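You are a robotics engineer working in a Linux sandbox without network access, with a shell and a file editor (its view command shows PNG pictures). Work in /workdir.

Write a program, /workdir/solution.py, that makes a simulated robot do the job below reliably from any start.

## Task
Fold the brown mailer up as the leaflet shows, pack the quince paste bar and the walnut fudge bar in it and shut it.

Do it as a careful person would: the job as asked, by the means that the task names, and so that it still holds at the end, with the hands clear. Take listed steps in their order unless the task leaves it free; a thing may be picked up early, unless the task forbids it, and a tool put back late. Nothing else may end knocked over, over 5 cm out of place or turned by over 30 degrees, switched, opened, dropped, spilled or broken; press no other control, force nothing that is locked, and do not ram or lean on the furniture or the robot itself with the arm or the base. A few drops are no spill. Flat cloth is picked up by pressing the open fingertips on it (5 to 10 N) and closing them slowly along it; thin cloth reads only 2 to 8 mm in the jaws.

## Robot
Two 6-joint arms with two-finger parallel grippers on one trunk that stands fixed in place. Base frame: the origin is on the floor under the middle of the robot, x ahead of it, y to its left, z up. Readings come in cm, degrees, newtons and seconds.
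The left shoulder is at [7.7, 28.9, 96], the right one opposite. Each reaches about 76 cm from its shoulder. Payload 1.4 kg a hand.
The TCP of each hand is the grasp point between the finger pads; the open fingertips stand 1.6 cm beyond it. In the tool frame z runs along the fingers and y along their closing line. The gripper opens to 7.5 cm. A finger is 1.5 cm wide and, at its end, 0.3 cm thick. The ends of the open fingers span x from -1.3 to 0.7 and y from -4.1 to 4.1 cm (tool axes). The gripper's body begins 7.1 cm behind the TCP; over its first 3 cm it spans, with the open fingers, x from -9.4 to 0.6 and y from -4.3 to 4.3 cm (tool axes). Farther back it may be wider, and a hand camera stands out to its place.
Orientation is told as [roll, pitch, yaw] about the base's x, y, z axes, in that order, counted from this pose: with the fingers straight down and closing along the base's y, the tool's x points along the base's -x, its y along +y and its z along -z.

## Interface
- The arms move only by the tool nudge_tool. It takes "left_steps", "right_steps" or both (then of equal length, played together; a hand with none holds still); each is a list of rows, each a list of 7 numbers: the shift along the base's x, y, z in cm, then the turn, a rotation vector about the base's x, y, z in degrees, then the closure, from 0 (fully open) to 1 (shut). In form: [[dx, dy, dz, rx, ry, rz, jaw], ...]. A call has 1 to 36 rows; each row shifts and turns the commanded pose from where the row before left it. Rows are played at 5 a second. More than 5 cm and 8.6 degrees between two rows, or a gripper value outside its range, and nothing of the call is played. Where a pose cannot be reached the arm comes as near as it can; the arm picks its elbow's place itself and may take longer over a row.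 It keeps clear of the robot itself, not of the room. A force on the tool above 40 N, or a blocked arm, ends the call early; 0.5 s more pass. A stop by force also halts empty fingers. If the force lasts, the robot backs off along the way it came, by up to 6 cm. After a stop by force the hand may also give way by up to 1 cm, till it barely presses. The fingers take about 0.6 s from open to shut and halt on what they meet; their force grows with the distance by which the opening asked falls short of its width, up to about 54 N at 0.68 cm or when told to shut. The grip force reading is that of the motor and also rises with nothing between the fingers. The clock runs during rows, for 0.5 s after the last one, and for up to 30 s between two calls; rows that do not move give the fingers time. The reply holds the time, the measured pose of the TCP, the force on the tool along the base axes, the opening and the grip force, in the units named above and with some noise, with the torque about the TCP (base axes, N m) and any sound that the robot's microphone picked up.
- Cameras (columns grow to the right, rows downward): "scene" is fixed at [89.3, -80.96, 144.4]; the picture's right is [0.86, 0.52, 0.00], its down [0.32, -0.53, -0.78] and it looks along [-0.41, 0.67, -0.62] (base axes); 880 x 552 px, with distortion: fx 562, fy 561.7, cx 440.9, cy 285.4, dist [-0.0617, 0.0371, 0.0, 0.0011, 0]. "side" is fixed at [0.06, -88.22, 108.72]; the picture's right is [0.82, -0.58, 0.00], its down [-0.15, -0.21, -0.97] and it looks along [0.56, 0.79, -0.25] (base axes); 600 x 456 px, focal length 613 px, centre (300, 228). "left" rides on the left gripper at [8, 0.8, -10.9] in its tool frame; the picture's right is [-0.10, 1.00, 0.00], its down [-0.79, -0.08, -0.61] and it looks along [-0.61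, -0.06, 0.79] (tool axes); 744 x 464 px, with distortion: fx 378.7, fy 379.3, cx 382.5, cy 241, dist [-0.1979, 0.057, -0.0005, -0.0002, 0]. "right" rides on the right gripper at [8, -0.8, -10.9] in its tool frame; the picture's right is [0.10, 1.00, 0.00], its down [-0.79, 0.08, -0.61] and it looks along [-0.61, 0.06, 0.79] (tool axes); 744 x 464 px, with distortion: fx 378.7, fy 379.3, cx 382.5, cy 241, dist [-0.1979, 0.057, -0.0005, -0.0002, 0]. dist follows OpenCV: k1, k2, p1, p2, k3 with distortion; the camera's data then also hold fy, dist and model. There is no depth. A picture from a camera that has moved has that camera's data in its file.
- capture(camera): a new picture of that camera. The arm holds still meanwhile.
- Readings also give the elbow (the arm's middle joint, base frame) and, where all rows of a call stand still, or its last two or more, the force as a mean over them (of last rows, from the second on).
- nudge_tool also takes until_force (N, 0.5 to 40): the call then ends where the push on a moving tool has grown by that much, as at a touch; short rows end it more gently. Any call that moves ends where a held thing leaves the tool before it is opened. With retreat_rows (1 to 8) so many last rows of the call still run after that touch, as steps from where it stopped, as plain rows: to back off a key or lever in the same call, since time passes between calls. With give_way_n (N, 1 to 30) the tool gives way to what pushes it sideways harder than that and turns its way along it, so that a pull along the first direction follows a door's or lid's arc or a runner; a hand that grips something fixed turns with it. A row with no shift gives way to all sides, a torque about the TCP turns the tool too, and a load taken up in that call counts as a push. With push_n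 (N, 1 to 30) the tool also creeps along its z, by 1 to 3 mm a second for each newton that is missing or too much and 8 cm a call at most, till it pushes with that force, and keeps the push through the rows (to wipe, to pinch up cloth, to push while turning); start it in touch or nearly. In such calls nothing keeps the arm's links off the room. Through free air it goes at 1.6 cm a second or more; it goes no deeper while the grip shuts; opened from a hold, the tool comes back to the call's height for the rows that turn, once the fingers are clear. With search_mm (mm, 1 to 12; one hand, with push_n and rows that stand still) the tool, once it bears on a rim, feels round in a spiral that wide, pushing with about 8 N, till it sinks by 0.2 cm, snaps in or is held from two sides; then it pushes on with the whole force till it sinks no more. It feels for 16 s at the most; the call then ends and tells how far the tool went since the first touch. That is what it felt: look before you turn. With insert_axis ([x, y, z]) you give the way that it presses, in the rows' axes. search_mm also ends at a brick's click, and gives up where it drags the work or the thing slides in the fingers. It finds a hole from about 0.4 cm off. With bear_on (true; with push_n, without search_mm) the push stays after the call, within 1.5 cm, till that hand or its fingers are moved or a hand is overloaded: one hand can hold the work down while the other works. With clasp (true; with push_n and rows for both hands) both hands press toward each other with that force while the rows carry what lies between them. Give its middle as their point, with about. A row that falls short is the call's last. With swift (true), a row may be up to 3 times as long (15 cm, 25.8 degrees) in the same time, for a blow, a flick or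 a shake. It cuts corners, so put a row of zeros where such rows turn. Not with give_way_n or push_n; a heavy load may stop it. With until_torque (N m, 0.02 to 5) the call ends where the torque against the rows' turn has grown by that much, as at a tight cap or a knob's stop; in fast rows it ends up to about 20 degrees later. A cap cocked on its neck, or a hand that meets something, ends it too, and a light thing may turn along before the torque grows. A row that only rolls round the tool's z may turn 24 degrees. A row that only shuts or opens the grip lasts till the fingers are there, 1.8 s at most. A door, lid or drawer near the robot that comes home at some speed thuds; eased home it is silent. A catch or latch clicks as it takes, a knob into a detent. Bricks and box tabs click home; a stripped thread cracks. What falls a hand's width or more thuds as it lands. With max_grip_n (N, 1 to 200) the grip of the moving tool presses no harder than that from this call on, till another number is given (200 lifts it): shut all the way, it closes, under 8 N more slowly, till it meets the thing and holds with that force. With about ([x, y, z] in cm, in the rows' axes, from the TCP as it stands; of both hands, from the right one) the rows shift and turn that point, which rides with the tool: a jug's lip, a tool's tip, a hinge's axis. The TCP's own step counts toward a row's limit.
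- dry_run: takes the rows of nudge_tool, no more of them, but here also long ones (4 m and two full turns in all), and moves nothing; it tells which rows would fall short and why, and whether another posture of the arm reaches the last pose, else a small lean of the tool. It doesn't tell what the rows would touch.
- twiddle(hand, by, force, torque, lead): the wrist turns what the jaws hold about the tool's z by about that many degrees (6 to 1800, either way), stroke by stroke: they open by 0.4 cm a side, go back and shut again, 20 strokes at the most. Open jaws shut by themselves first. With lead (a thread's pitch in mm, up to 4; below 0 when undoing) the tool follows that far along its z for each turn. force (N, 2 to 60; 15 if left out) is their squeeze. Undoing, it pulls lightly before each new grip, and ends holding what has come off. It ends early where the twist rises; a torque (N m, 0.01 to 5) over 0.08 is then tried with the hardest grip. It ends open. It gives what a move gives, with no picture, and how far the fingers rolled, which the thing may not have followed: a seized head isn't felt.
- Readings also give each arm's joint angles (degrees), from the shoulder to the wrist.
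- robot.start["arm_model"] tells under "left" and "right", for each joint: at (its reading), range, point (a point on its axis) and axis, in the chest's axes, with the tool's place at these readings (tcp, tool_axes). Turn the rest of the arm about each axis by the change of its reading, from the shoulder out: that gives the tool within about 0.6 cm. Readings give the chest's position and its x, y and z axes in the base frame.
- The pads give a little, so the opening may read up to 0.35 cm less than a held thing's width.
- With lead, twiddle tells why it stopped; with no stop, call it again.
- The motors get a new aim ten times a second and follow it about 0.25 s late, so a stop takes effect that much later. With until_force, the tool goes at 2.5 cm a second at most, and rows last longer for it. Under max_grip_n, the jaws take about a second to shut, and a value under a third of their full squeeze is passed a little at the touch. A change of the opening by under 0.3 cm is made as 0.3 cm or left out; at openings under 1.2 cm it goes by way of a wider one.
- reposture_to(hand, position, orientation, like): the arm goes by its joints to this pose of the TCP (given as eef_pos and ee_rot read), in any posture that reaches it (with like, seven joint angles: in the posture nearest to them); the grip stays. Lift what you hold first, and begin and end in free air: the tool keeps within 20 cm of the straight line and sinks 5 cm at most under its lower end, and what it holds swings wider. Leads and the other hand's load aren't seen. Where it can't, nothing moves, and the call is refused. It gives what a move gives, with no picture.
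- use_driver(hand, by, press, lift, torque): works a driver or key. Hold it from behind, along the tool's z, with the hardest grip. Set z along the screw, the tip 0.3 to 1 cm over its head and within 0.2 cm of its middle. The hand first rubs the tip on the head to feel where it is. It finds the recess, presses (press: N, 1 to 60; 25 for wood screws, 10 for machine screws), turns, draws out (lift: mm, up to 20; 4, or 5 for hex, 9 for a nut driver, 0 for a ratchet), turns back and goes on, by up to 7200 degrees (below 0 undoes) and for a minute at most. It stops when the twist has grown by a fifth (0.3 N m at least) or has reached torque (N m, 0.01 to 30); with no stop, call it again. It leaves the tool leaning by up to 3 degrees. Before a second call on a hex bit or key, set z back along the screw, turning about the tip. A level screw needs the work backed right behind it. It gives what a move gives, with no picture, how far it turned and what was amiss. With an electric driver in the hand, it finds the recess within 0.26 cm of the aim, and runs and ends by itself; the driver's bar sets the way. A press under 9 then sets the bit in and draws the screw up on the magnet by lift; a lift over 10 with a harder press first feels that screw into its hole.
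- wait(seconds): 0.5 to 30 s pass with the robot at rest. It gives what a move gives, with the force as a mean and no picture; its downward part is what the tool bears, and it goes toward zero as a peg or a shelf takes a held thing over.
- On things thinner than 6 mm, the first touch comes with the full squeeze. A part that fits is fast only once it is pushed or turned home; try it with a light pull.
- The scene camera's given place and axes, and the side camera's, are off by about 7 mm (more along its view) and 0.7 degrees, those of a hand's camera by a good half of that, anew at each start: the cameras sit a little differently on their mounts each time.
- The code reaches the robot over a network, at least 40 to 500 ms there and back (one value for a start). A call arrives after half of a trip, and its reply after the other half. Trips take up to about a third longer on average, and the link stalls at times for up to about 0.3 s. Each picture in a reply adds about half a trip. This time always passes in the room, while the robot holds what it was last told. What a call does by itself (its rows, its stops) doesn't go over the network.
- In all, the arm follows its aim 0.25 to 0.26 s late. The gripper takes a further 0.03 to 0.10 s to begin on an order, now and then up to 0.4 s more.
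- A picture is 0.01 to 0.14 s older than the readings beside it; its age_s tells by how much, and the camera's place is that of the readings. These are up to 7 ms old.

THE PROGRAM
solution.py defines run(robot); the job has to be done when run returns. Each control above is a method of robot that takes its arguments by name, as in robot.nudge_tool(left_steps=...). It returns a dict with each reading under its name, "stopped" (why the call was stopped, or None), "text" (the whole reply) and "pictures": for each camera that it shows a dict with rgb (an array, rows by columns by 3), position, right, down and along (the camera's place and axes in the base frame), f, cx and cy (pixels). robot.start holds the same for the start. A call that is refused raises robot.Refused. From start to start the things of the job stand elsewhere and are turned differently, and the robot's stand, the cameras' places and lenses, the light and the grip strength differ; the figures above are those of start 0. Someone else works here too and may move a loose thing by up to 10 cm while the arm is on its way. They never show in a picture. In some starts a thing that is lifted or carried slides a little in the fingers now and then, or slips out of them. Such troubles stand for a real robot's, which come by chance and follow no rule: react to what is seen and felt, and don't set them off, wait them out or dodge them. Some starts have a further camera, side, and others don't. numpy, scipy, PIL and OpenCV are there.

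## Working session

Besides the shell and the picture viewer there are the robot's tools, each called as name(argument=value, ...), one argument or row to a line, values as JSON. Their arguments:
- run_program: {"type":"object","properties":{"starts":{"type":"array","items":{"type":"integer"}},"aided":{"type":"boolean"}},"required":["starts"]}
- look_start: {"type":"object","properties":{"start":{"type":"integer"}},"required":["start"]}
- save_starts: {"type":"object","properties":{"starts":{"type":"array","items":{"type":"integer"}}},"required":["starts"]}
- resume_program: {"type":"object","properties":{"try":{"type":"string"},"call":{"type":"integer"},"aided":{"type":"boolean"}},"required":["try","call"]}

Start 0 reads:
time: 0.0
left_eef_pos: [31.72, 10.83, 95.34]
left_ee_rot: [0.2, -0.4, 0.0]
left_ft_force: [-0.1, 0.1, 0.1]
left_ft_torque: [0.01, -0.03, 0.02]
left_width: 7.49
left_grasp_force: 0.0
left_joint angles: [32.7, 18.6, 0.0, 88.8, 72.3, 90.4, 32.7]
left_elbow: [14.8, 24.4, 121.0]
right_eef_pos: [24.88, -47.39, 101.5]
right_ee_rot: [-0.6, 0.1, -0.4]
right_ft_force: [-0.4, -0.3, 0.9]
right_ft_torque: [-0.05, -0.01, 0.02]
right_width: 7.49
right_grasp_force: 0.0
right_joint angles: [-36.5, 4.2, 0.0, 92.3, 83.2, 90.5, -36.1]
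right_elbow: [9.2, -32.3, 122.28]
chest position: [0.02, 0.01, 96.02]
chest axes: [[1.0, 0.0, 0.0], [0.0, 1.0, 0.0], [0.0, 0.0, 1.0]]
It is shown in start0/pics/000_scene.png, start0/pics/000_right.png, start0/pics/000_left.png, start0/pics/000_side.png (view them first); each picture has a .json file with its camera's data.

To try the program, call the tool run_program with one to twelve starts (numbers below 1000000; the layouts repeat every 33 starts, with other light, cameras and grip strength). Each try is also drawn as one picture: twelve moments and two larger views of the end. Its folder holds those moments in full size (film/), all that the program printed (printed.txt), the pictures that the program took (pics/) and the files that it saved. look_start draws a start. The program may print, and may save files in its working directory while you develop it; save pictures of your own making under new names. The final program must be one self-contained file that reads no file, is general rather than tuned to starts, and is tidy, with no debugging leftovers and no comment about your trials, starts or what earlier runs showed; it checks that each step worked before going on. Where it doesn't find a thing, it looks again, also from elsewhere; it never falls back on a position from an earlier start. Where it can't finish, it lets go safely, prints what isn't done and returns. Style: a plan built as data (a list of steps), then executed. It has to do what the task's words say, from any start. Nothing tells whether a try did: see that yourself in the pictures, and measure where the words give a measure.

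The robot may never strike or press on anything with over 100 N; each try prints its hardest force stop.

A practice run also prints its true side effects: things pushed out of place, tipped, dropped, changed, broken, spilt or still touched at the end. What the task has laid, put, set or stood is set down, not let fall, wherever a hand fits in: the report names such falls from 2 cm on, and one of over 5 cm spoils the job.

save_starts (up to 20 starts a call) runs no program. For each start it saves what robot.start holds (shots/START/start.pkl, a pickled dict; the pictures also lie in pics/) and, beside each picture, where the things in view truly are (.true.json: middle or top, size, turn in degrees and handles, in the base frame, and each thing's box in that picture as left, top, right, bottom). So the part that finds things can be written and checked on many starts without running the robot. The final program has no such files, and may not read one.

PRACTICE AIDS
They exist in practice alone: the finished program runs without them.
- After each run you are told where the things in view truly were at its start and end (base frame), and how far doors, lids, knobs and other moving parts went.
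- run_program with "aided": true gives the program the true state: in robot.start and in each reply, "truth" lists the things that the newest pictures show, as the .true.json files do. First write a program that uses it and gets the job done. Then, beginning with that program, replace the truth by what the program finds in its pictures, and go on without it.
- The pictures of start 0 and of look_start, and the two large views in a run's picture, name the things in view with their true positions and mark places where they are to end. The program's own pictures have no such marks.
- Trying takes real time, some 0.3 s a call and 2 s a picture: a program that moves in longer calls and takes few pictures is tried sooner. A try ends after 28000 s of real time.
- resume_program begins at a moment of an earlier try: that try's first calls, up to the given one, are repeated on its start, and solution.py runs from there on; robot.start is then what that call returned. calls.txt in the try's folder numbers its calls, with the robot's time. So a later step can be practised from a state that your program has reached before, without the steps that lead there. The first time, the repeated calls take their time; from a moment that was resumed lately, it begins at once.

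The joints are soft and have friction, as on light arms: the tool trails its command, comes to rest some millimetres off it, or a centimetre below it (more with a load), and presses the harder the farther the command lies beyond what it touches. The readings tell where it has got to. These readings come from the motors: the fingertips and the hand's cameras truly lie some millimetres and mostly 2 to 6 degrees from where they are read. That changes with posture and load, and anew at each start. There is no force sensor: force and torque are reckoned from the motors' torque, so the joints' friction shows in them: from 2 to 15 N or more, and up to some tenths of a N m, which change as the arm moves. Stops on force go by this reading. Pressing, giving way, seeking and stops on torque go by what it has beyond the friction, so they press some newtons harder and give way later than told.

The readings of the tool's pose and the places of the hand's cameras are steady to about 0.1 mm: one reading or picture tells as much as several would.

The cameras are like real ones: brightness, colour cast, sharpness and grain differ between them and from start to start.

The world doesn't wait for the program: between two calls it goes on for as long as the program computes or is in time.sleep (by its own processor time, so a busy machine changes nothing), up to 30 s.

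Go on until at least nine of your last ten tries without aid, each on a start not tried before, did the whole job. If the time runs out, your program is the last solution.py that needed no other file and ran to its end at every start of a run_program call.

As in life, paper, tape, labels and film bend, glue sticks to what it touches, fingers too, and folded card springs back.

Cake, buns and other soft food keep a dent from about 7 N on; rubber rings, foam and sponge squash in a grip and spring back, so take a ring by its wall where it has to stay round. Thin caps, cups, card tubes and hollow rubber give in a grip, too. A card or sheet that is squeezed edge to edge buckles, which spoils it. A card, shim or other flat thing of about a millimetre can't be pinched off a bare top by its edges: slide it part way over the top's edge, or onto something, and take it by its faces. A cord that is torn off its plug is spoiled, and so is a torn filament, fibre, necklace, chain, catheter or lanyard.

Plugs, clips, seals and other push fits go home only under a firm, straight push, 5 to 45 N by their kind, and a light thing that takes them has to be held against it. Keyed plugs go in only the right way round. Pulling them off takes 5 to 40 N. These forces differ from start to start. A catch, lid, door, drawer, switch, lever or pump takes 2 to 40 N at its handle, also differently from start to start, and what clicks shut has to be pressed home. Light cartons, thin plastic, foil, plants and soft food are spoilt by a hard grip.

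```bash
cd /workdir; ls -laR . | head -50; for f in start0/pics/*.json; do echo $f; cat $f; echo; done; nproc; free -g; python3 -V
```

```text
.:
total 16
drwxr-xr-x  4 agent agent 4096 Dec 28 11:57 .
drwxr-xr-x 22 root  root  4096 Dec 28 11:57 ..
drwxr-xr-x  2 agent agent 4096 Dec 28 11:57 pics
drwxr-xr-x  3 agent agent 4096 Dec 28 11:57 start0

./pics:
total 8
drwxr-xr-x 2 agent agent 4096 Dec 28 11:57 .
drwxr-xr-x 4 agent agent 4096 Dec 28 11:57 ..

./start0:
total 12
drwxr-xr-x 3 agent agent 4096 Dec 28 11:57 .
drwxr-xr-x 4 agent agent 4096 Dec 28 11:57 ..
drwxr-xr-x 2 agent agent 4096 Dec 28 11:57 pics

./start0/pics:
total 1904
drwxr-xr-x 2 agent agent   4096 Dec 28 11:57 .
drwxr-xr-x 3 agent agent   4096 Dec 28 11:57 ..
-rw-r--r-- 1 agent agent    275 Jan  1  1970 000_left.json
-rw-r--r-- 1 agent agent 407968 Jan  1  1970 000_left.png
-rw-r--r-- 1 agent agent    275 Jan  1  1970 000_right.json
-rw-r--r-- 1 agent agent 437795 Jan  1  1970 000_right.png
-rw-r--r-- 1 agent agent    268 Jan  1  1970 000_scene.json
-rw-r--r-- 1 agent agent 735636 Jan  1  1970 000_scene.png
-rw-r--r-- 1 agent agent    196 Jan  1  1970 000_side.json
-rw-r--r-- 1 agent agent 336873 Jan  1  1970 000_side.png
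start0/pics/000_left.json
{"position": [23.59, 11.54, 106.18], "right": [0.0968, 0.9953, 0.004], "down": [0.7837, -0.0786, 0.6162], "along": [0.6137, -0.0565, -0.7875], "f": 378.7, "cx": 382.5, "cy": 241.0, "fy": 379.3, "dist": [-0.1979, 0.057, -0.0005, -0.0002, 0], "model": "radial", "age_s": 0.028}
start0/pics/000_right.json
{"position": [16.98, -47.94, 112.47], "right": [-0.0915, 0.9957, -0.011], "down": [0.7894, 0.0793, 0.6087], "along": [0.6071, 0.047, -0.7932], "f": 378.7, "cx": 382.5, "cy": 241.0, "fy": 379.3, "dist": [-0.1979, 0.057, -0.0005, -0.0002, 0], "model": "radial", "age_s": 0.032}
start0/pics/000_scene.json
{"position": [89.3, -80.96, 144.4], "right": [0.8556, 0.5176, 0.0], "down": [0.3211, -0.5309, -0.7843], "along": [-0.4059, 0.671, -0.6204], "f": 562.0, "cx": 440.9, "cy": 285.4, "fy": 561.7, "dist": [-0.0617, 0.0371, 0.0, 0.0011, 0], "model": "radial", "age_s": 0.025}
start0/pics/000_side.json
{"position": [0.06, -88.22, 108.72], "right": [0.8164, -0.5776, 0.0], "down": [-0.1461, -0.2065, -0.9675], "along": [0.5588, 0.7898, -0.2529], "f": 612.8, "cx": 300.0, "cy": 228.0, "age_s": 0.033}
2
               total        used        free      shared  buff/cache   available
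Mem:               3           0           3           0           0           3
Swap:              0           0           0
Python 3.13.15
```

View /workdir/start0/pics/000_scene.png

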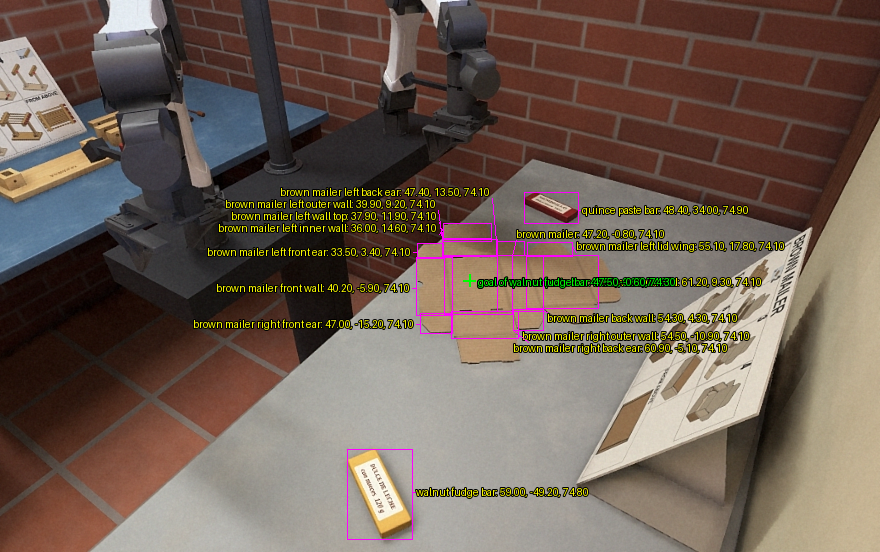

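View /workdir/start0/pics/000_right.png

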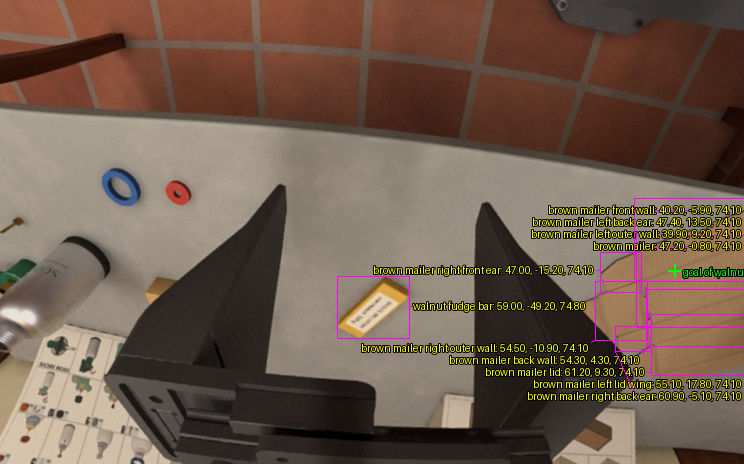

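View /workdir/start0/pics/000_left.png

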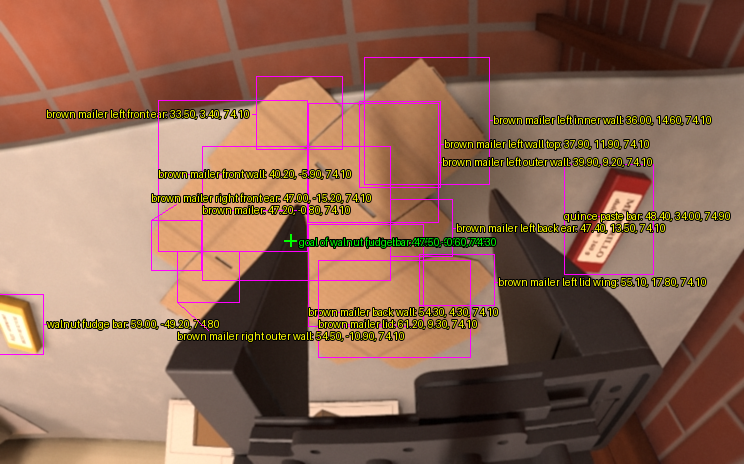

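View /workdir/start0/pics/000_side.png

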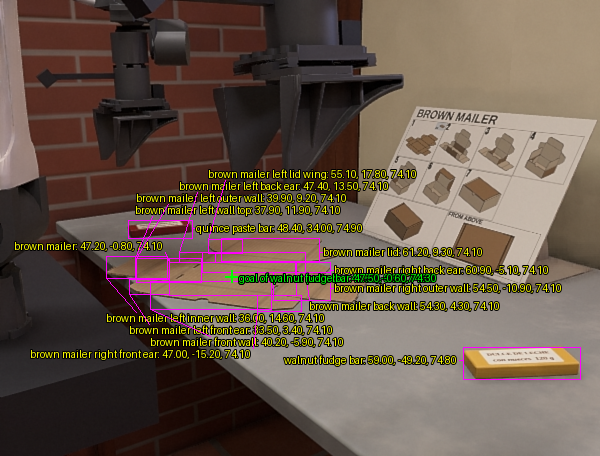

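save_starts(
  starts=[0,1,2,3,4,5,6,7,8,9,10,11,12,13,14,15,16,17,18,19],
)

```text
shots/0: start.pkl, pics/000_scene.true.json, pics/000_right.true.json, pics/000_left.true.json, pics/000_side.true.json
shots/1: start.pkl, pics/000_scene.true.json, pics/000_right.true.json, pics/000_left.true.json, pics/000_side.true.json
shots/2: start.pkl, pics/000_scene.true.json, pics/000_right.true.json, pics/000_left.true.json, pics/000_side.true.json
shots/3: start.pkl, pics/000_scene.true.json, pics/000_right.true.json, pics/000_left.true.json, pics/000_side.true.json
shots/4: start.pkl, pics/000_scene.true.json, pics/000_right.true.json, pics/000_left.true.json, pics/000_side.true.json
shots/5: start.pkl, pics/000_scene.true.json, pics/000_right.true.json, pics/000_left.true.json, pics/000_side.true.json
shots/6: start.pkl, pics/000_scene.true.json, pics/000_right.true.json, pics/000_left.true.json, pics/000_side.true.json
shots/7: start.pkl, pics/000_scene.true.json, pics/000_right.true.json, pics/000_left.true.json, pics/000_side.true.json
shots/8: start.pkl, pics/000_scene.true.json, pics/000_right.true.json, pics/000_left.true.json, pics/000_side.true.json
shots/9: start.pkl, pics/000_scene.true.json, pics/000_right.true.json, pics/000_left.true.json, pics/000_side.true.json
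shots/10: start.pkl, pics/000_scene.true.json, pics/000_right.true.json, pics/000_left.true.json, pics/000_side.true.json
shots/11: start.pkl, pics/000_scene.true.json, pics/000_right.true.json, pics/000_left.true.json, pics/000_side.true.json
shots/12: start.pkl, pics/000_scene.true.json, pics/000_right.true.json, pics/000_left.true.json, pics/000_side.true.json
shots/13: start.pkl, pics/000_scene.true.json, pics/000_right.true.json, pics/000_left.true.json, pics/000_side.true.json
shots/14: start.pkl, pics/000_scene.true.json, pics/000_right.true.json, pics/000_left.true.json, pics/000_side.true.json
shots/15: start.pkl, pics/000_scene.true.json, pics/000_right.true.json, pics/000_left.true.json, pics/000_side.true.json
shots/16: start.pkl, pics/000_scene.true.json, pics/000_right.true.json, pics/000_left.true.json, pics/000_side.true.json
shots/17: start.pkl, pics/000_scene.true.json, pics/000_right.true.json, pics/000_left.true.json, pics/000_side.true.json
shots/18: start.pkl, pics/000_scene.true.json, pics/000_right.true.json, pics/000_left.true.json, pics/000_side.true.json
shots/19: start.pkl, pics/000_scene.true.json, pics/000_right.true.json, pics/000_left.true.json, pics/000_side.true.json
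```

```bash
cd /workdir; ls shots/0 shots/0/pics shots/1/pics; for f in shots/0/pics/*.true.json; do echo $f; cat $f; echo; done; python3 -c "
import pickle
s=pickle.load(open('shots/0/start.pkl','rb'))
for k,v in s.items():
    if k=='pictures':
        for c,p in v.items(): print(c,{a:(b if a!='rgb' else b.shape) for a,b in p.items()})
    else: print(k,v)
"
```

```text
shots/0:
pics
start.pkl

shots/0/pics:
000_left.json
000_left.png
000_left.true.json
000_right.json
000_right.png
000_right.true.json
000_scene.json
000_scene.png
000_scene.true.json
000_side.json
000_side.png
000_side.true.json

shots/1/pics:
000_left.json
000_left.png
000_left.true.json
000_right.json
000_right.png
000_right.true.json
000_scene.json
000_scene.png
000_scene.true.json
000_side.json
000_side.png
000_side.true.json
shots/0/pics/000_left.true.json
{"time_s": 0.0, "things": [{"name": "brown mailer", "centre": [47.2, -0.8, 74.1], "size": [18.6, 11.3, 0.3], "yaw": -54.0, "tilt": 0, "foot_top_z": [74.0, 74.3], "box": [202, 146, 390, 280]}, {"name": "quince paste bar", "centre": [48.4, 34.0, 74.9], "size": [13.0, 4.6, 1.9], "yaw": -13.0, "tilt": 0, "foot_top_z": [74.0, 75.9], "box": [564, 164, 653, 274]}, {"name": "brown mailer inside", "top": [47.5, -0.6, 74.3], "size": [14.2, 8.6], "yaw": -54.0}, {"name": "walnut fudge bar", "centre": [59.0, -49.2, 74.8], "size": [12.5, 4.4, 1.7], "yaw": -31.0, "tilt": 0, "foot_top_z": [74.0, 75.7], "box": [-7, 294, 43, 354]}, {"name": "brown mailer left inner wall", "centre": [36.0, 14.6, 74.1], "handles": [[34.7, 16.4, 74.1]], "moves": "turns", "axis": [0.81, 0.59, 0.0], "pivot": [37.8, 12.2, 74.1], "now": 0.0, "shut_open": [90.0, 0.0], "box": [364, 57, 489, 184]}, {"name": "brown mailer left wall top", "centre": [37.9, 11.9, 74.1], "moves": "turns", "axis":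 [0.81, 0.59, 0.0], "pivot": [38.2, 11.7, 74.1], "now": 0.0, "shut_open": [90.0, 0.0], "box": [359, 101, 440, 187]}, {"name": "brown mailer left front ear", "centre": [33.5, 3.4, 74.1], "handles": [[32.7, 5.2, 74.1]], "moves": "turns", "axis": [0.81, 0.59, 0.0], "pivot": [34.8, 1.3, 74.1], "now": -0.0, "shut_open": [90.0, 0.0], "box": [256, 76, 342, 149]}, {"name": "brown mailer left outer wall", "centre": [39.9, 9.2, 74.1], "moves": "turns", "axis": [0.81, 0.59, 0.0], "pivot": [41.7, 6.7, 74.1], "now": -0.0, "shut_open": [90.0, 0.0], "box": [308, 103, 438, 222]}, {"name": "brown mailer left back ear", "centre": [47.4, 13.5, 74.1], "handles": [[45.9, 14.8, 74.1]], "moves": "turns", "axis": [0.81, 0.59, 0.0], "pivot": [49.0, 11.6, 74.1], "now": 0.0, "shut_open": [90.0, 0.0], "box": [390, 199, 452, 256]}, {"name": "brown mailer front wall", "centre": [40.2, -5.9, 74.1], "moves": "turns", "axis": [-0.59, 0.81, 0.0], "pivot": [42.6, -4.2, 74.1], "now": 0.0, "shut_open": [90.0, 0.0], "box": [158, 100, 307, 251]}, {"name": "brown mailer back wall", "centre": [54.3, 4.3, 74.1], "moves": "turns", "axis": [0.59, -0.81, 0.0], "pivot": [51.8, 2.5, 74.1], "now": -0.0, "shut_open": [90.0, 0.0], "box": [308, 224, 423, 326]}, {"name": "brown mailer left lid wing", "centre": [55.1, 17.8, 74.1], "handles": [[54.8, 20.2, 74.1]], "moves": "turns", "axis": [0.81, 0.59, 0.0], "pivot": [56.2, 15.8, 74.1], "now": 0.0, "shut_open": [90.0, 0.0], "box": [419, 254, 494, 305]}, {"name": "brown mailer lid", "centre": [61.2, 9.3, 74.1], "moves": "turns", "axis": [0.59, -0.81, 0.0], "pivot": [56.7, 6.1, 74.1], "now": -0.0, "shut_open": [90.0, 0.0], "box": [318, 260, 470, 357]}, {"name": "brown mailer right front ear", "centre": [47.0, -15.2, 74.1], "handles": [[48.5, -16.5, 74.1]], "moves": "turns", "axis":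 [-0.81, -0.59, 0.0], "pivot": [45.4, -13.3, 74.1], "now": -0.0, "shut_open": [90.0, 0.0], "box": [151, 220, 201, 270]}, {"name": "brown mailer right outer wall", "centre": [54.5, -10.9, 74.1], "moves": "turns", "axis": [-0.81, -0.59, 0.0], "pivot": [52.7, -8.4, 74.1], "now": -0.0, "shut_open": [90.0, 0.0], "box": [177, 251, 239, 302]}, {"name": "brown mailer right back ear", "centre": [60.9, -5.1, 74.1], "handles": [[61.7, -6.9, 74.1]], "moves": "turns", "axis": [-0.81, -0.59, 0.0], "pivot": [59.6, -3.0, 74.1], "now": 0.0, "shut_open": [90.0, 0.0]}]}
shots/0/pics/000_right.true.json
{"time_s": 0.0, "things": [{"name": "brown mailer", "centre": [47.2, -0.8, 74.1], "size": [18.6, 11.3, 0.3], "yaw": -54.0, "tilt": 0, "foot_top_z": [74.0, 74.3], "box": [636, 235, 771, 327]}, {"name": "quince paste bar", "centre": [48.4, 34.0, 74.9], "size": [13.0, 4.6, 1.9], "yaw": -13.0, "tilt": 0, "foot_top_z": [74.0, 75.9]}, {"name": "brown mailer inside", "top": [47.5, -0.6, 74.3], "size": [14.2, 8.6], "yaw": -54.0}, {"name": "walnut fudge bar", "centre": [59.0, -49.2, 74.8], "size": [12.5, 4.4, 1.7], "yaw": -31.0, "tilt": 0, "foot_top_z": [74.0, 75.7], "box": [337, 276, 409, 338]}, {"name": "brown mailer left inner wall", "centre": [36.0, 14.6, 74.1], "handles": [[34.7, 16.4, 74.1]], "moves": "turns", "axis": [0.81, 0.59, 0.0], "pivot": [37.8, 12.2, 74.1], "now": 0.0, "shut_open": [90.0, 0.0]}, {"name": "brown mailer left wall top", "centre": [37.9, 11.9, 74.1], "moves": "turns", "axis": [0.81, 0.59, 0.0], "pivot": [38.2, 11.7, 74.1], "now": 0.0, "shut_open": [90.0, 0.0]}, {"name": "brown mailer left front ear", "centre": [33.5, 3.4, 74.1], "handles": [[32.7, 5.2, 74.1]], "moves": "turns", "axis": [0.81, 0.59, 0.0], "pivot": [34.8, 1.3, 74.1], "now": -0.0, "shut_open": [90.0, 0.0]}, {"name":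 "brown mailer left outer wall", "centre": [39.9, 9.2, 74.1], "moves": "turns", "axis": [0.81, 0.59, 0.0], "pivot": [41.7, 6.7, 74.1], "now": -0.0, "shut_open": [90.0, 0.0], "box": [769, 273, 771, 288]}, {"name": "brown mailer left back ear", "centre": [47.4, 13.5, 74.1], "handles": [[45.9, 14.8, 74.1]], "moves": "turns", "axis": [0.81, 0.59, 0.0], "pivot": [49.0, 11.6, 74.1], "now": 0.0, "shut_open": [90.0, 0.0], "box": [763, 288, 771, 311]}, {"name": "brown mailer front wall", "centre": [40.2, -5.9, 74.1], "moves": "turns", "axis": [-0.59, 0.81, 0.0], "pivot": [42.6, -4.2, 74.1], "now": 0.0, "shut_open": [90.0, 0.0], "box": [634, 198, 771, 281]}, {"name": "brown mailer back wall", "centre": [54.3, 4.3, 74.1], "moves": "turns", "axis": [0.59, -0.81, 0.0], "pivot": [51.8, 2.5, 74.1], "now": -0.0, "shut_open": [90.0, 0.0], "box": [646, 289, 766, 346]}, {"name": "brown mailer left lid wing", "centre": [55.1, 17.8, 74.1], "handles": [[54.8, 20.2, 74.1]], "moves": "turns", "axis": [0.81, 0.59, 0.0], "pivot": [56.2, 15.8, 74.1], "now": 0.0, "shut_open": [90.0, 0.0], "box": [752, 313, 771, 347]}, {"name": "brown mailer lid", "centre": [61.2, 9.3, 74.1], "moves": "turns", "axis": [0.59, -0.81, 0.0], "pivot": [56.7, 6.1, 74.1], "now": -0.0, "shut_open": [90.0, 0.0], "box": [651, 314, 757, 375]}, {"name": "brown mailer right front ear", "centre": [47.0, -15.2, 74.1], "handles": [[48.5, -16.5, 74.1]], "moves": "turns", "axis": [-0.81, -0.59, 0.0], "pivot": [45.4, -13.3, 74.1], "now": -0.0, "shut_open": [90.0, 0.0], "box": [600, 252, 641, 292]}, {"name": "brown mailer right outer wall", "centre": [54.5, -10.9, 74.1], "moves": "turns", "axis": [-0.81, -0.59, 0.0], "pivot": [52.7, -8.4, 74.1], "now": -0.0, "shut_open": [90.0, 0.0], "box": [595, 281, 647, 340]}, {"name": "brown mailer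 right back ear", "centre": [60.9, -5.1, 74.1], "handles": [[61.7, -6.9, 74.1]], "moves": "turns", "axis": [-0.81, -0.59, 0.0], "pivot": [59.6, -3.0, 74.1], "now": 0.0, "shut_open": [90.0, 0.0], "box": [615, 326, 651, 351]}]}
shots/0/pics/000_scene.true.json
{"time_s": 0.0, "things": [{"name": "brown mailer", "centre": [47.2, -0.8, 74.1], "size": [18.6, 11.3, 0.3], "yaw": -54.0, "tilt": 0, "foot_top_z": [74.0, 74.3], "box": [444, 255, 512, 314]}, {"name": "quince paste bar", "centre": [48.4, 34.0, 74.9], "size": [13.0, 4.6, 1.9], "yaw": -13.0, "tilt": 0, "foot_top_z": [74.0, 75.9], "box": [524, 192, 578, 223]}, {"name": "brown mailer inside", "top": [47.5, -0.6, 74.3], "size": [14.2, 8.6], "yaw": -54.0}, {"name": "walnut fudge bar", "centre": [59.0, -49.2, 74.8], "size": [12.5, 4.4, 1.7], "yaw": -31.0, "tilt": 0, "foot_top_z": [74.0, 75.7], "box": [347, 449, 412, 539]}, {"name": "brown mailer left inner wall", "centre": [36.0, 14.6, 74.1], "handles": [[34.7, 16.4, 74.1]], "moves": "turns", "axis": [0.81, 0.59, 0.0], "pivot": [37.8, 12.2, 74.1], "now": 0.0, "shut_open": [90.0, 0.0], "box": [443, 223, 491, 239]}, {"name": "brown mailer left wall top", "centre": [37.9, 11.9, 74.1], "moves": "turns", "axis": [0.81, 0.59, 0.0], "pivot": [38.2, 11.7, 74.1], "now": 0.0, "shut_open": [90.0, 0.0], "box": [443, 238, 491, 241]}, {"name": "brown mailer left front ear", "centre": [33.5, 3.4, 74.1], "handles": [[32.7, 5.2, 74.1]], "moves": "turns", "axis": [0.81, 0.59, 0.0], "pivot": [34.8, 1.3, 74.1], "now": -0.0, "shut_open": [90.0, 0.0], "box": [417, 243, 443, 258]}, {"name": "brown mailer left outer wall", "centre": [39.9, 9.2, 74.1], "moves": "turns", "axis": [0.81, 0.59, 0.0], "pivot": [41.7, 6.7, 74.1], "now": -0.0, "shut_open": [90.0, 0.0], "box": [442, 239, 497, 256]}, {"name":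 "brown mailer left back ear", "centre": [47.4, 13.5, 74.1], "handles": [[45.9, 14.8, 74.1]], "moves": "turns", "axis": [0.81, 0.59, 0.0], "pivot": [49.0, 11.6, 74.1], "now": 0.0, "shut_open": [90.0, 0.0], "box": [496, 241, 524, 255]}, {"name": "brown mailer front wall", "centre": [40.2, -5.9, 74.1], "moves": "turns", "axis": [-0.59, 0.81, 0.0], "pivot": [42.6, -4.2, 74.1], "now": 0.0, "shut_open": [90.0, 0.0], "box": [416, 257, 452, 315]}, {"name": "brown mailer back wall", "centre": [54.3, 4.3, 74.1], "moves": "turns", "axis": [0.59, -0.81, 0.0], "pivot": [51.8, 2.5, 74.1], "now": -0.0, "shut_open": [90.0, 0.0], "box": [497, 255, 543, 311]}, {"name": "brown mailer left lid wing", "centre": [55.1, 17.8, 74.1], "handles": [[54.8, 20.2, 74.1]], "moves": "turns", "axis": [0.81, 0.59, 0.0], "pivot": [56.2, 15.8, 74.1], "now": 0.0, "shut_open": [90.0, 0.0], "box": [527, 242, 572, 256]}, {"name": "brown mailer lid", "centre": [61.2, 9.3, 74.1], "moves": "turns", "axis": [0.59, -0.81, 0.0], "pivot": [56.7, 6.1, 74.1], "now": -0.0, "shut_open": [90.0, 0.0], "box": [526, 255, 598, 308]}, {"name": "brown mailer right front ear", "centre": [47.0, -15.2, 74.1], "handles": [[48.5, -16.5, 74.1]], "moves": "turns", "axis": [-0.81, -0.59, 0.0], "pivot": [45.4, -13.3, 74.1], "now": -0.0, "shut_open": [90.0, 0.0], "box": [420, 313, 452, 333]}, {"name": "brown mailer right outer wall", "centre": [54.5, -10.9, 74.1], "moves": "turns", "axis": [-0.81, -0.59, 0.0], "pivot": [52.7, -8.4, 74.1], "now": -0.0, "shut_open": [90.0, 0.0], "box": [451, 311, 518, 338]}, {"name": "brown mailer right back ear", "centre": [60.9, -5.1, 74.1], "handles": [[61.7, -6.9, 74.1]], "moves": "turns", "axis": [-0.81, -0.59, 0.0], "pivot": [59.6, -3.0, 74.1], "now": 0.0, "shut_open": [90.0, 0.0], "box": [513, 309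, 543, 330]}]}
shots/0/pics/000_side.true.json
{"time_s": 0.0, "things": [{"name": "brown mailer", "centre": [47.2, -0.8, 74.1], "size": [18.6, 11.3, 0.3], "yaw": -54.0, "tilt": 0, "foot_top_z": [74.0, 74.3], "box": [169, 262, 296, 295]}, {"name": "quince paste bar", "centre": [48.4, 34.0, 74.9], "size": [13.0, 4.6, 1.9], "yaw": -13.0, "tilt": 0, "foot_top_z": [74.0, 75.9], "box": [128, 220, 192, 238]}, {"name": "brown mailer inside", "top": [47.5, -0.6, 74.3], "size": [14.2, 8.6], "yaw": -54.0}, {"name": "walnut fudge bar", "centre": [59.0, -49.2, 74.8], "size": [12.5, 4.4, 1.7], "yaw": -31.0, "tilt": 0, "foot_top_z": [74.0, 75.7], "box": [463, 347, 580, 379]}, {"name": "brown mailer left inner wall", "centre": [36.0, 14.6, 74.1], "handles": [[34.7, 16.4, 74.1]], "moves": "turns", "axis": [0.81, 0.59, 0.0], "pivot": [37.8, 12.2, 74.1], "now": 0.0, "shut_open": [90.0, 0.0], "box": [106, 256, 167, 278]}, {"name": "brown mailer left wall top", "centre": [37.9, 11.9, 74.1], "moves": "turns", "axis": [0.81, 0.59, 0.0], "pivot": [38.2, 11.7, 74.1], "now": 0.0, "shut_open": [90.0, 0.0], "box": [135, 258, 169, 278]}, {"name": "brown mailer left front ear", "centre": [33.5, 3.4, 74.1], "handles": [[32.7, 5.2, 74.1]], "moves": "turns", "axis": [0.81, 0.59, 0.0], "pivot": [34.8, 1.3, 74.1], "now": -0.0, "shut_open": [90.0, 0.0], "box": [129, 279, 169, 294]}, {"name": "brown mailer left outer wall", "centre": [39.9, 9.2, 74.1], "moves": "turns", "axis": [0.81, 0.59, 0.0], "pivot": [41.7, 6.7, 74.1], "now": -0.0, "shut_open": [90.0, 0.0], "box": [136, 258, 201, 282]}, {"name": "brown mailer left back ear", "centre": [47.4, 13.5, 74.1], "handles": [[45.9, 14.8, 74.1]], "moves": "turns", "axis": [0.81, 0.59, 0.0], "pivot": [49.0, 11.6, 74.1], "now": 0.0, "shut_open": [90.0, 0.0], "box":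 [179, 252, 215, 262]}, {"name": "brown mailer front wall", "centre": [40.2, -5.9, 74.1], "moves": "turns", "axis": [-0.59, 0.81, 0.0], "pivot": [42.6, -4.2, 74.1], "now": 0.0, "shut_open": [90.0, 0.0], "box": [150, 281, 271, 309]}, {"name": "brown mailer back wall", "centre": [54.3, 4.3, 74.1], "moves": "turns", "axis": [0.59, -0.81, 0.0], "pivot": [51.8, 2.5, 74.1], "now": -0.0, "shut_open": [90.0, 0.0], "box": [202, 252, 305, 272]}, {"name": "brown mailer left lid wing", "centre": [55.1, 17.8, 74.1], "handles": [[54.8, 20.2, 74.1]], "moves": "turns", "axis": [0.81, 0.59, 0.0], "pivot": [56.2, 15.8, 74.1], "now": 0.0, "shut_open": [90.0, 0.0], "box": [208, 239, 242, 253]}, {"name": "brown mailer lid", "centre": [61.2, 9.3, 74.1], "moves": "turns", "axis": [0.59, -0.81, 0.0], "pivot": [56.7, 6.1, 74.1], "now": -0.0, "shut_open": [90.0, 0.0], "box": [221, 238, 319, 261]}, {"name": "brown mailer right front ear", "centre": [47.0, -15.2, 74.1], "handles": [[48.5, -16.5, 74.1]], "moves": "turns", "axis": [-0.81, -0.59, 0.0], "pivot": [45.4, -13.3, 74.1], "now": -0.0, "shut_open": [90.0, 0.0], "box": [257, 295, 301, 311]}, {"name": "brown mailer right outer wall", "centre": [54.5, -10.9, 74.1], "moves": "turns", "axis": [-0.81, -0.59, 0.0], "pivot": [52.7, -8.4, 74.1], "now": -0.0, "shut_open": [90.0, 0.0], "box": [273, 272, 330, 300]}, {"name": "brown mailer right back ear", "centre": [60.9, -5.1, 74.1], "handles": [[61.7, -6.9, 74.1]], "moves": "turns", "axis": [-0.81, -0.59, 0.0], "pivot": [59.6, -3.0, 74.1], "now": 0.0, "shut_open": [90.0, 0.0], "box": [295, 262, 330, 275]}]}
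stopped None
text time: 0.0
left_eef_pos: [31.72, 10.83, 95.34]
left_ee_rot: [0.2, -0.4, 0.0]
left_ft_force: [-0.1, 0.1, 0.1]
left_ft_torque: [0.01, -0.03, 0.02]
left_width: 7.49
left_grasp_force: 0.0
left_joint angles: [32.7, 18.6, 0.0, 88.8, 72.3, 90.4, 32.7]
left_elbow: [14.8, 24.4, 121.0]
right_eef_pos: [24.88, -47.39, 101.5]
right_ee_rot: [-0.6, 0.1, -0.4]
right_ft_force: [-0.4, -0.3, 0.9]
right_ft_torque: [-0.05, -0.01, 0.02]
right_width: 7.49
right_grasp_force: 0.0
right_joint angles: [-36.5, 4.2, 0.0, 92.3, 83.2, 90.5, -36.1]
right_elbow: [9.2, -32.3, 122.28]
chest position: [0.02, 0.01, 96.02]
chest axes: [[1.0, 0.0, 0.0], [0.0, 1.0, 0.0], [0.0, 0.0, 1.0]]
time 0.0
left_eef_pos [31.72, 10.83, 95.34]
left_ee_rot [0.2, -0.4, 0.0]
left_ft_force [-0.1, 0.1, 0.1]
left_ft_torque [0.01, -0.03, 0.02]
left_width 7.49
left_grasp_force 0.0
left_joint angles [32.7, 18.6, 0.0, 88.8, 72.3, 90.4, 32.7]
left_elbow [14.8, 24.4, 121.0]
right_eef_pos [24.88, -47.39, 101.5]
right_ee_rot [-0.6, 0.1, -0.4]
right_ft_force [-0.4, -0.3, 0.9]
right_ft_torque [-0.05, -0.01, 0.02]
right_width 7.49
right_grasp_force 0.0
right_joint angles [-36.5, 4.2, 0.0, 92.3, 83.2, 90.5, -36.1]
right_elbow [9.2, -32.3, 122.28]
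chest position [0.02, 0.01, 96.02]
chest axes [[1.0, 0.0, 0.0], [0.0, 1.0, 0.0], [0.0, 0.0, 1.0]]
scene {'position': array([ 89.3 , -80.96, 144.4 ]), 'right': array([0.8556, 0.5176, 0.    ]), 'down': array([ 0.3211, -0.5309, -0.7843]), 'along': array([-0.4059,  0.671 , -0.6204]), 'f': 562.0, 'cx': 440.9, 'cy': 285.4, 'fy': 561.7, 'dist': array([-0.0617,  0.0371,  0.    ,  0.0011,  0.    ]), 'model': 'radial', 'age_s': 0.025, 'rgb': (552, 880, 3)}
right {'position': array([ 16.98, -47.94, 112.47]), 'right': array([-0.0915,  0.9957, -0.011 ]), 'down': array([0.7894, 0.0793, 0.6087]), 'along': array([ 0.6071,  0.047 , -0.7932]), 'f': 378.7, 'cx': 382.5, 'cy': 241.0, 'fy': 379.3, 'dist': array([-0.1979,  0.057 , -0.0005, -0.0002,  0.    ]), 'model': 'radial', 'age_s': 0.032, 'rgb': (464, 744, 3)}
left {'position': array([ 23.59,  11.54, 106.18]), 'right': array([0.0968, 0.9953, 0.004 ]), 'down': array([ 0.7837, -0.0786,  0.6162]), 'along': array([ 0.6137, -0.0565, -0.7875]), 'f': 378.7, 'cx': 382.5, 'cy': 241.0, 'fy': 379.3, 'dist': array([-0.1979,  0.057 , -0.0005, -0.0002,  0.    ]), 'model': 'radial', 'age_s': 0.028, 'rgb': (464, 744, 3)}
side {'position': array([ 6.0000e-02, -8.8220e+01,  1.0872e+02]), 'right': array([ 0.8164, -0.5776,  0.    ]), 'down': array([-0.1461, -0.2065, -0.9675]), 'along': array([ 0.5588,  0.7898, -0.2529]), 'f': 612.8, 'cx': 300.0, 'cy': 228.0, 'age_s': 0.033, 'rgb': (456, 600, 3)}
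arm_model {'left': {'at': [32.68, 18.65, 0.0, 88.83, 72.33, 90.42, 32.66], 'range': [[-148.0, 173.0], [-88.0, 118.0], [0.0, 0.0], [2.0, 175.0], [-88.0, 88.0], [2.0, 178.0], [-118.0, 118.0]], 'point': [[6.0, 30.0, -4.09], [7.68, 28.92, 0.0], [7.68, 28.92, 0.0], [14.79, 24.36, 25.01], [35.97, 10.77, 23.38], [39.32, 8.63, 15.99], [36.02, 10.78, 12.45]], 'axis': [[0.0, 0.0, -1.0], [0.5399, 0.8417, 0.0], [0.0, 0.0, 0.0], [0.5399, 0.8417, 0.0], [0.5399, 0.8417, 0.0], [0.8417, -0.5399, 0.0033], [-0.0067, -0.0043, 1.0]], 'slides': [False, False, False, False, False, False, False], 'tcp': [31.71, 10.83, -0.68], 'tool_axes': [[-1.0, 0.0004, -0.0067], [0.0003, 1.0, 0.0043], [0.0067, 0.0043, -1.0]]}, 'right': {'at': [-36.49, 4.19, 0.0, 92.34, 83.21, 90.55, -36.09], 'range': [[-148.0, 173.0], [-88.0, 118.0], [0.0, 0.0], [2.0, 175.0], [-88.0, 88.0], [2.0, 178.0], [-118.0, 118.0]], 'point': [[6.0, -30.0, -4.09], [7.61, -31.19, 0.0], [7.61, -31.19, 0.0], [9.16, -32.33, 26.33], [29.28, -47.21, 29.51], [32.48, -49.59, 22.12], [29.3, -47.27, 18.58]], 'axis': [[0.0, 0.0, 1.0], [0.5947, 0.804, 0.0], [0.0, 0.0, 0.0], [0.5947, 0.804, 0.0], [0.5947, 0.804, 0.0], [-0.804, 0.5947, -0.0045], [-0.002, -0.0104, -0.9999]], 'slides': [False, False, False, False, False, False, False], 'tcp': [24.87, -47.38, 5.48], 'tool_axes': [[-1.0, 0.0069, 0.002], [0.0069, 0.9999, -0.0104], [-0.002, -0.0104, -0.9999]]}}
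```

save_starts(
  starts=[20,21,22,23,24,25,26,27,28,29,30,31,32],
)

```text
shots/20: start.pkl, pics/000_scene.true.json, pics/000_right.true.json, pics/000_left.true.json, pics/000_side.true.json
shots/21: start.pkl, pics/000_scene.true.json, pics/000_right.true.json, pics/000_left.true.json, pics/000_side.true.json
shots/22: start.pkl, pics/000_scene.true.json, pics/000_right.true.json, pics/000_left.true.json, pics/000_side.true.json
shots/23: start.pkl, pics/000_scene.true.json, pics/000_right.true.json, pics/000_left.true.json, pics/000_side.true.json
shots/24: start.pkl, pics/000_scene.true.json, pics/000_right.true.json, pics/000_left.true.json, pics/000_side.true.json
shots/25: start.pkl, pics/000_scene.true.json, pics/000_right.true.json, pics/000_left.true.json, pics/000_side.true.json
shots/26: start.pkl, pics/000_scene.true.json, pics/000_right.true.json, pics/000_left.true.json, pics/000_side.true.json
shots/27: start.pkl, pics/000_scene.true.json, pics/000_right.true.json, pics/000_left.true.json, pics/000_side.true.json
shots/28: start.pkl, pics/000_scene.true.json, pics/000_right.true.json, pics/000_left.true.json, pics/000_side.true.json
shots/29: start.pkl, pics/000_scene.true.json, pics/000_right.true.json, pics/000_left.true.json, pics/000_side.true.json
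shots/30: start.pkl, pics/000_scene.true.json, pics/000_right.true.json, pics/000_left.true.json, pics/000_side.true.json
shots/31: start.pkl, pics/000_scene.true.json, pics/000_right.true.json, pics/000_left.true.json, pics/000_side.true.json
shots/32: start.pkl, pics/000_scene.true.json, pics/000_right.true.json, pics/000_left.true.json, pics/000_side.true.json
```

```bash
cd /workdir; cat > summ.py <<'E'
import json,glob,pickle,numpy as np
for i in range(33):
    try: s=pickle.load(open(f'shots/{i}/start.pkl','rb'))
    except: continue
    T={}
    for f in glob.glob(f'shots/{i}/pics/*.true.json'):
        for t in json.load(open(f))['things']: T[t['name']]=t
    m=T['brown mailer']
    lid=T.get('brown mailer lid')
    d=np.array(lid['centre'])-np.array(m['centre'])
    print(i,list(s['pictures']),'M',m['centre'],m['size'],m['yaw'],'lid dir %.0f'%np.degrees(np.arctan2(d[1],d[0])),T['brown mailer inside']['size'])
    for k in T:
        if 'mailer' not in k: print('     ',k,T[k]['centre'],T[k]['size'],T[k]['yaw'])
    print('      L',s['left_eef_pos'],'R',s['right_eef_pos'],'scene',s['pictures']['scene']['position'],s['chest position'], len(T))
E
python3 summ.py
```

```text
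0 ['scene', 'right', 'left', 'side'] M [47.2, -0.8, 74.1] [18.6, 11.3, 0.3] -54.0 lid dir 36 [14.2, 8.6]
      quince paste bar [48.4, 34.0, 74.9] [13.0, 4.6, 1.9] -13.0
      walnut fudge bar [59.0, -49.2, 74.8] [12.5, 4.4, 1.7] -31.0
      L [31.72, 10.83, 95.34] R [24.88, -47.39, 101.5] scene [ 89.3  -80.96 144.4 ] [0.02, 0.01, 96.02] 16
1 ['scene', 'right', 'left', 'side'] M [38.7, -9.2, 74.1] [18.6, 11.3, 0.3] -118.0 lid dir -28 [14.2, 8.6]
      quince paste bar [45.6, 25.8, 74.9] [13.0, 4.6, 1.9] -127.0
      walnut fudge bar [46.0, -40.2, 74.8] [12.5, 4.4, 1.7] -36.0
      L [26.21, 7.24, 101.08] R [35.55, -29.93, 95.18] scene [ 77.69 -54.31 155.04] [-0.01, 0.0, 95.99] 16Traceback (most recent call last):
  File "/workdir/summ.py", line 10, in <module>
    d=np.array(lid['centre'])-np.array(m['centre'])
               ~~~^^^^^^^^^^
TypeError: 'NoneType' object is not subscriptable
```

```bash
cd /workdir; cat > summ.py <<'E'
import json,glob,pickle,numpy as np
names=set()
for i in range(33):
    try: s=pickle.load(open(f'shots/{i}/start.pkl','rb'))
    except: continue
    T={}
    for f in glob.glob(f'shots/{i}/pics/*.true.json'):
        for t in json.load(open(f))['things']: T[t['name']]=t
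    names|=set(T)
    m=T['brown mailer']
    lid=T.get('brown mailer back wall')
    d=np.array(lid['centre'])-np.array(m['centre'])
    print(i,'side' in s['pictures'],'M',m['centre'],m['size'],m['yaw'],'lid dir %.0f'%np.degrees(np.arctan2(d[1],d[0])),T['brown mailer inside']['size'],end=' ')
    for k in sorted(T):
        if 'mailer' not in k: print(k[:6],T[k]['centre'],T[k]['size'],T[k]['yaw'],end=' ')
    print('\n      L',s['left_eef_pos'],'R',s['right_eef_pos'],'scene',s['pictures']['scene']['position'],s['chest position'], len(T))
print(sorted(names))
E
python3 summ.py
```

```text
0 True M [47.2, -0.8, 74.1] [18.6, 11.3, 0.3] -54.0 lid dir 36 [14.2, 8.6] quince [48.4, 34.0, 74.9] [13.0, 4.6, 1.9] -13.0 walnut [59.0, -49.2, 74.8] [12.5, 4.4, 1.7] -31.0 
      L [31.72, 10.83, 95.34] R [24.88, -47.39, 101.5] scene [ 89.3  -80.96 144.4 ] [0.02, 0.01, 96.02] 16
1 True M [38.7, -9.2, 74.1] [18.6, 11.3, 0.3] -118.0 lid dir -28 [14.2, 8.6] quince [45.6, 25.8, 74.9] [13.0, 4.6, 1.9] -127.0 walnut [46.0, -40.2, 74.8] [12.5, 4.4, 1.7] -36.0 
      L [26.21, 7.24, 101.08] R [35.55, -29.93, 95.18] scene [ 77.69 -54.31 155.04] [-0.01, 0.0, 95.99] 16Traceback (most recent call last):
  File "/workdir/summ.py", line 12, in <module>
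    d=np.array(lid['centre'])-np.array(m['centre'])
               ~~~^^^^^^^^^^
TypeError: 'NoneType' object is not subscriptable
```

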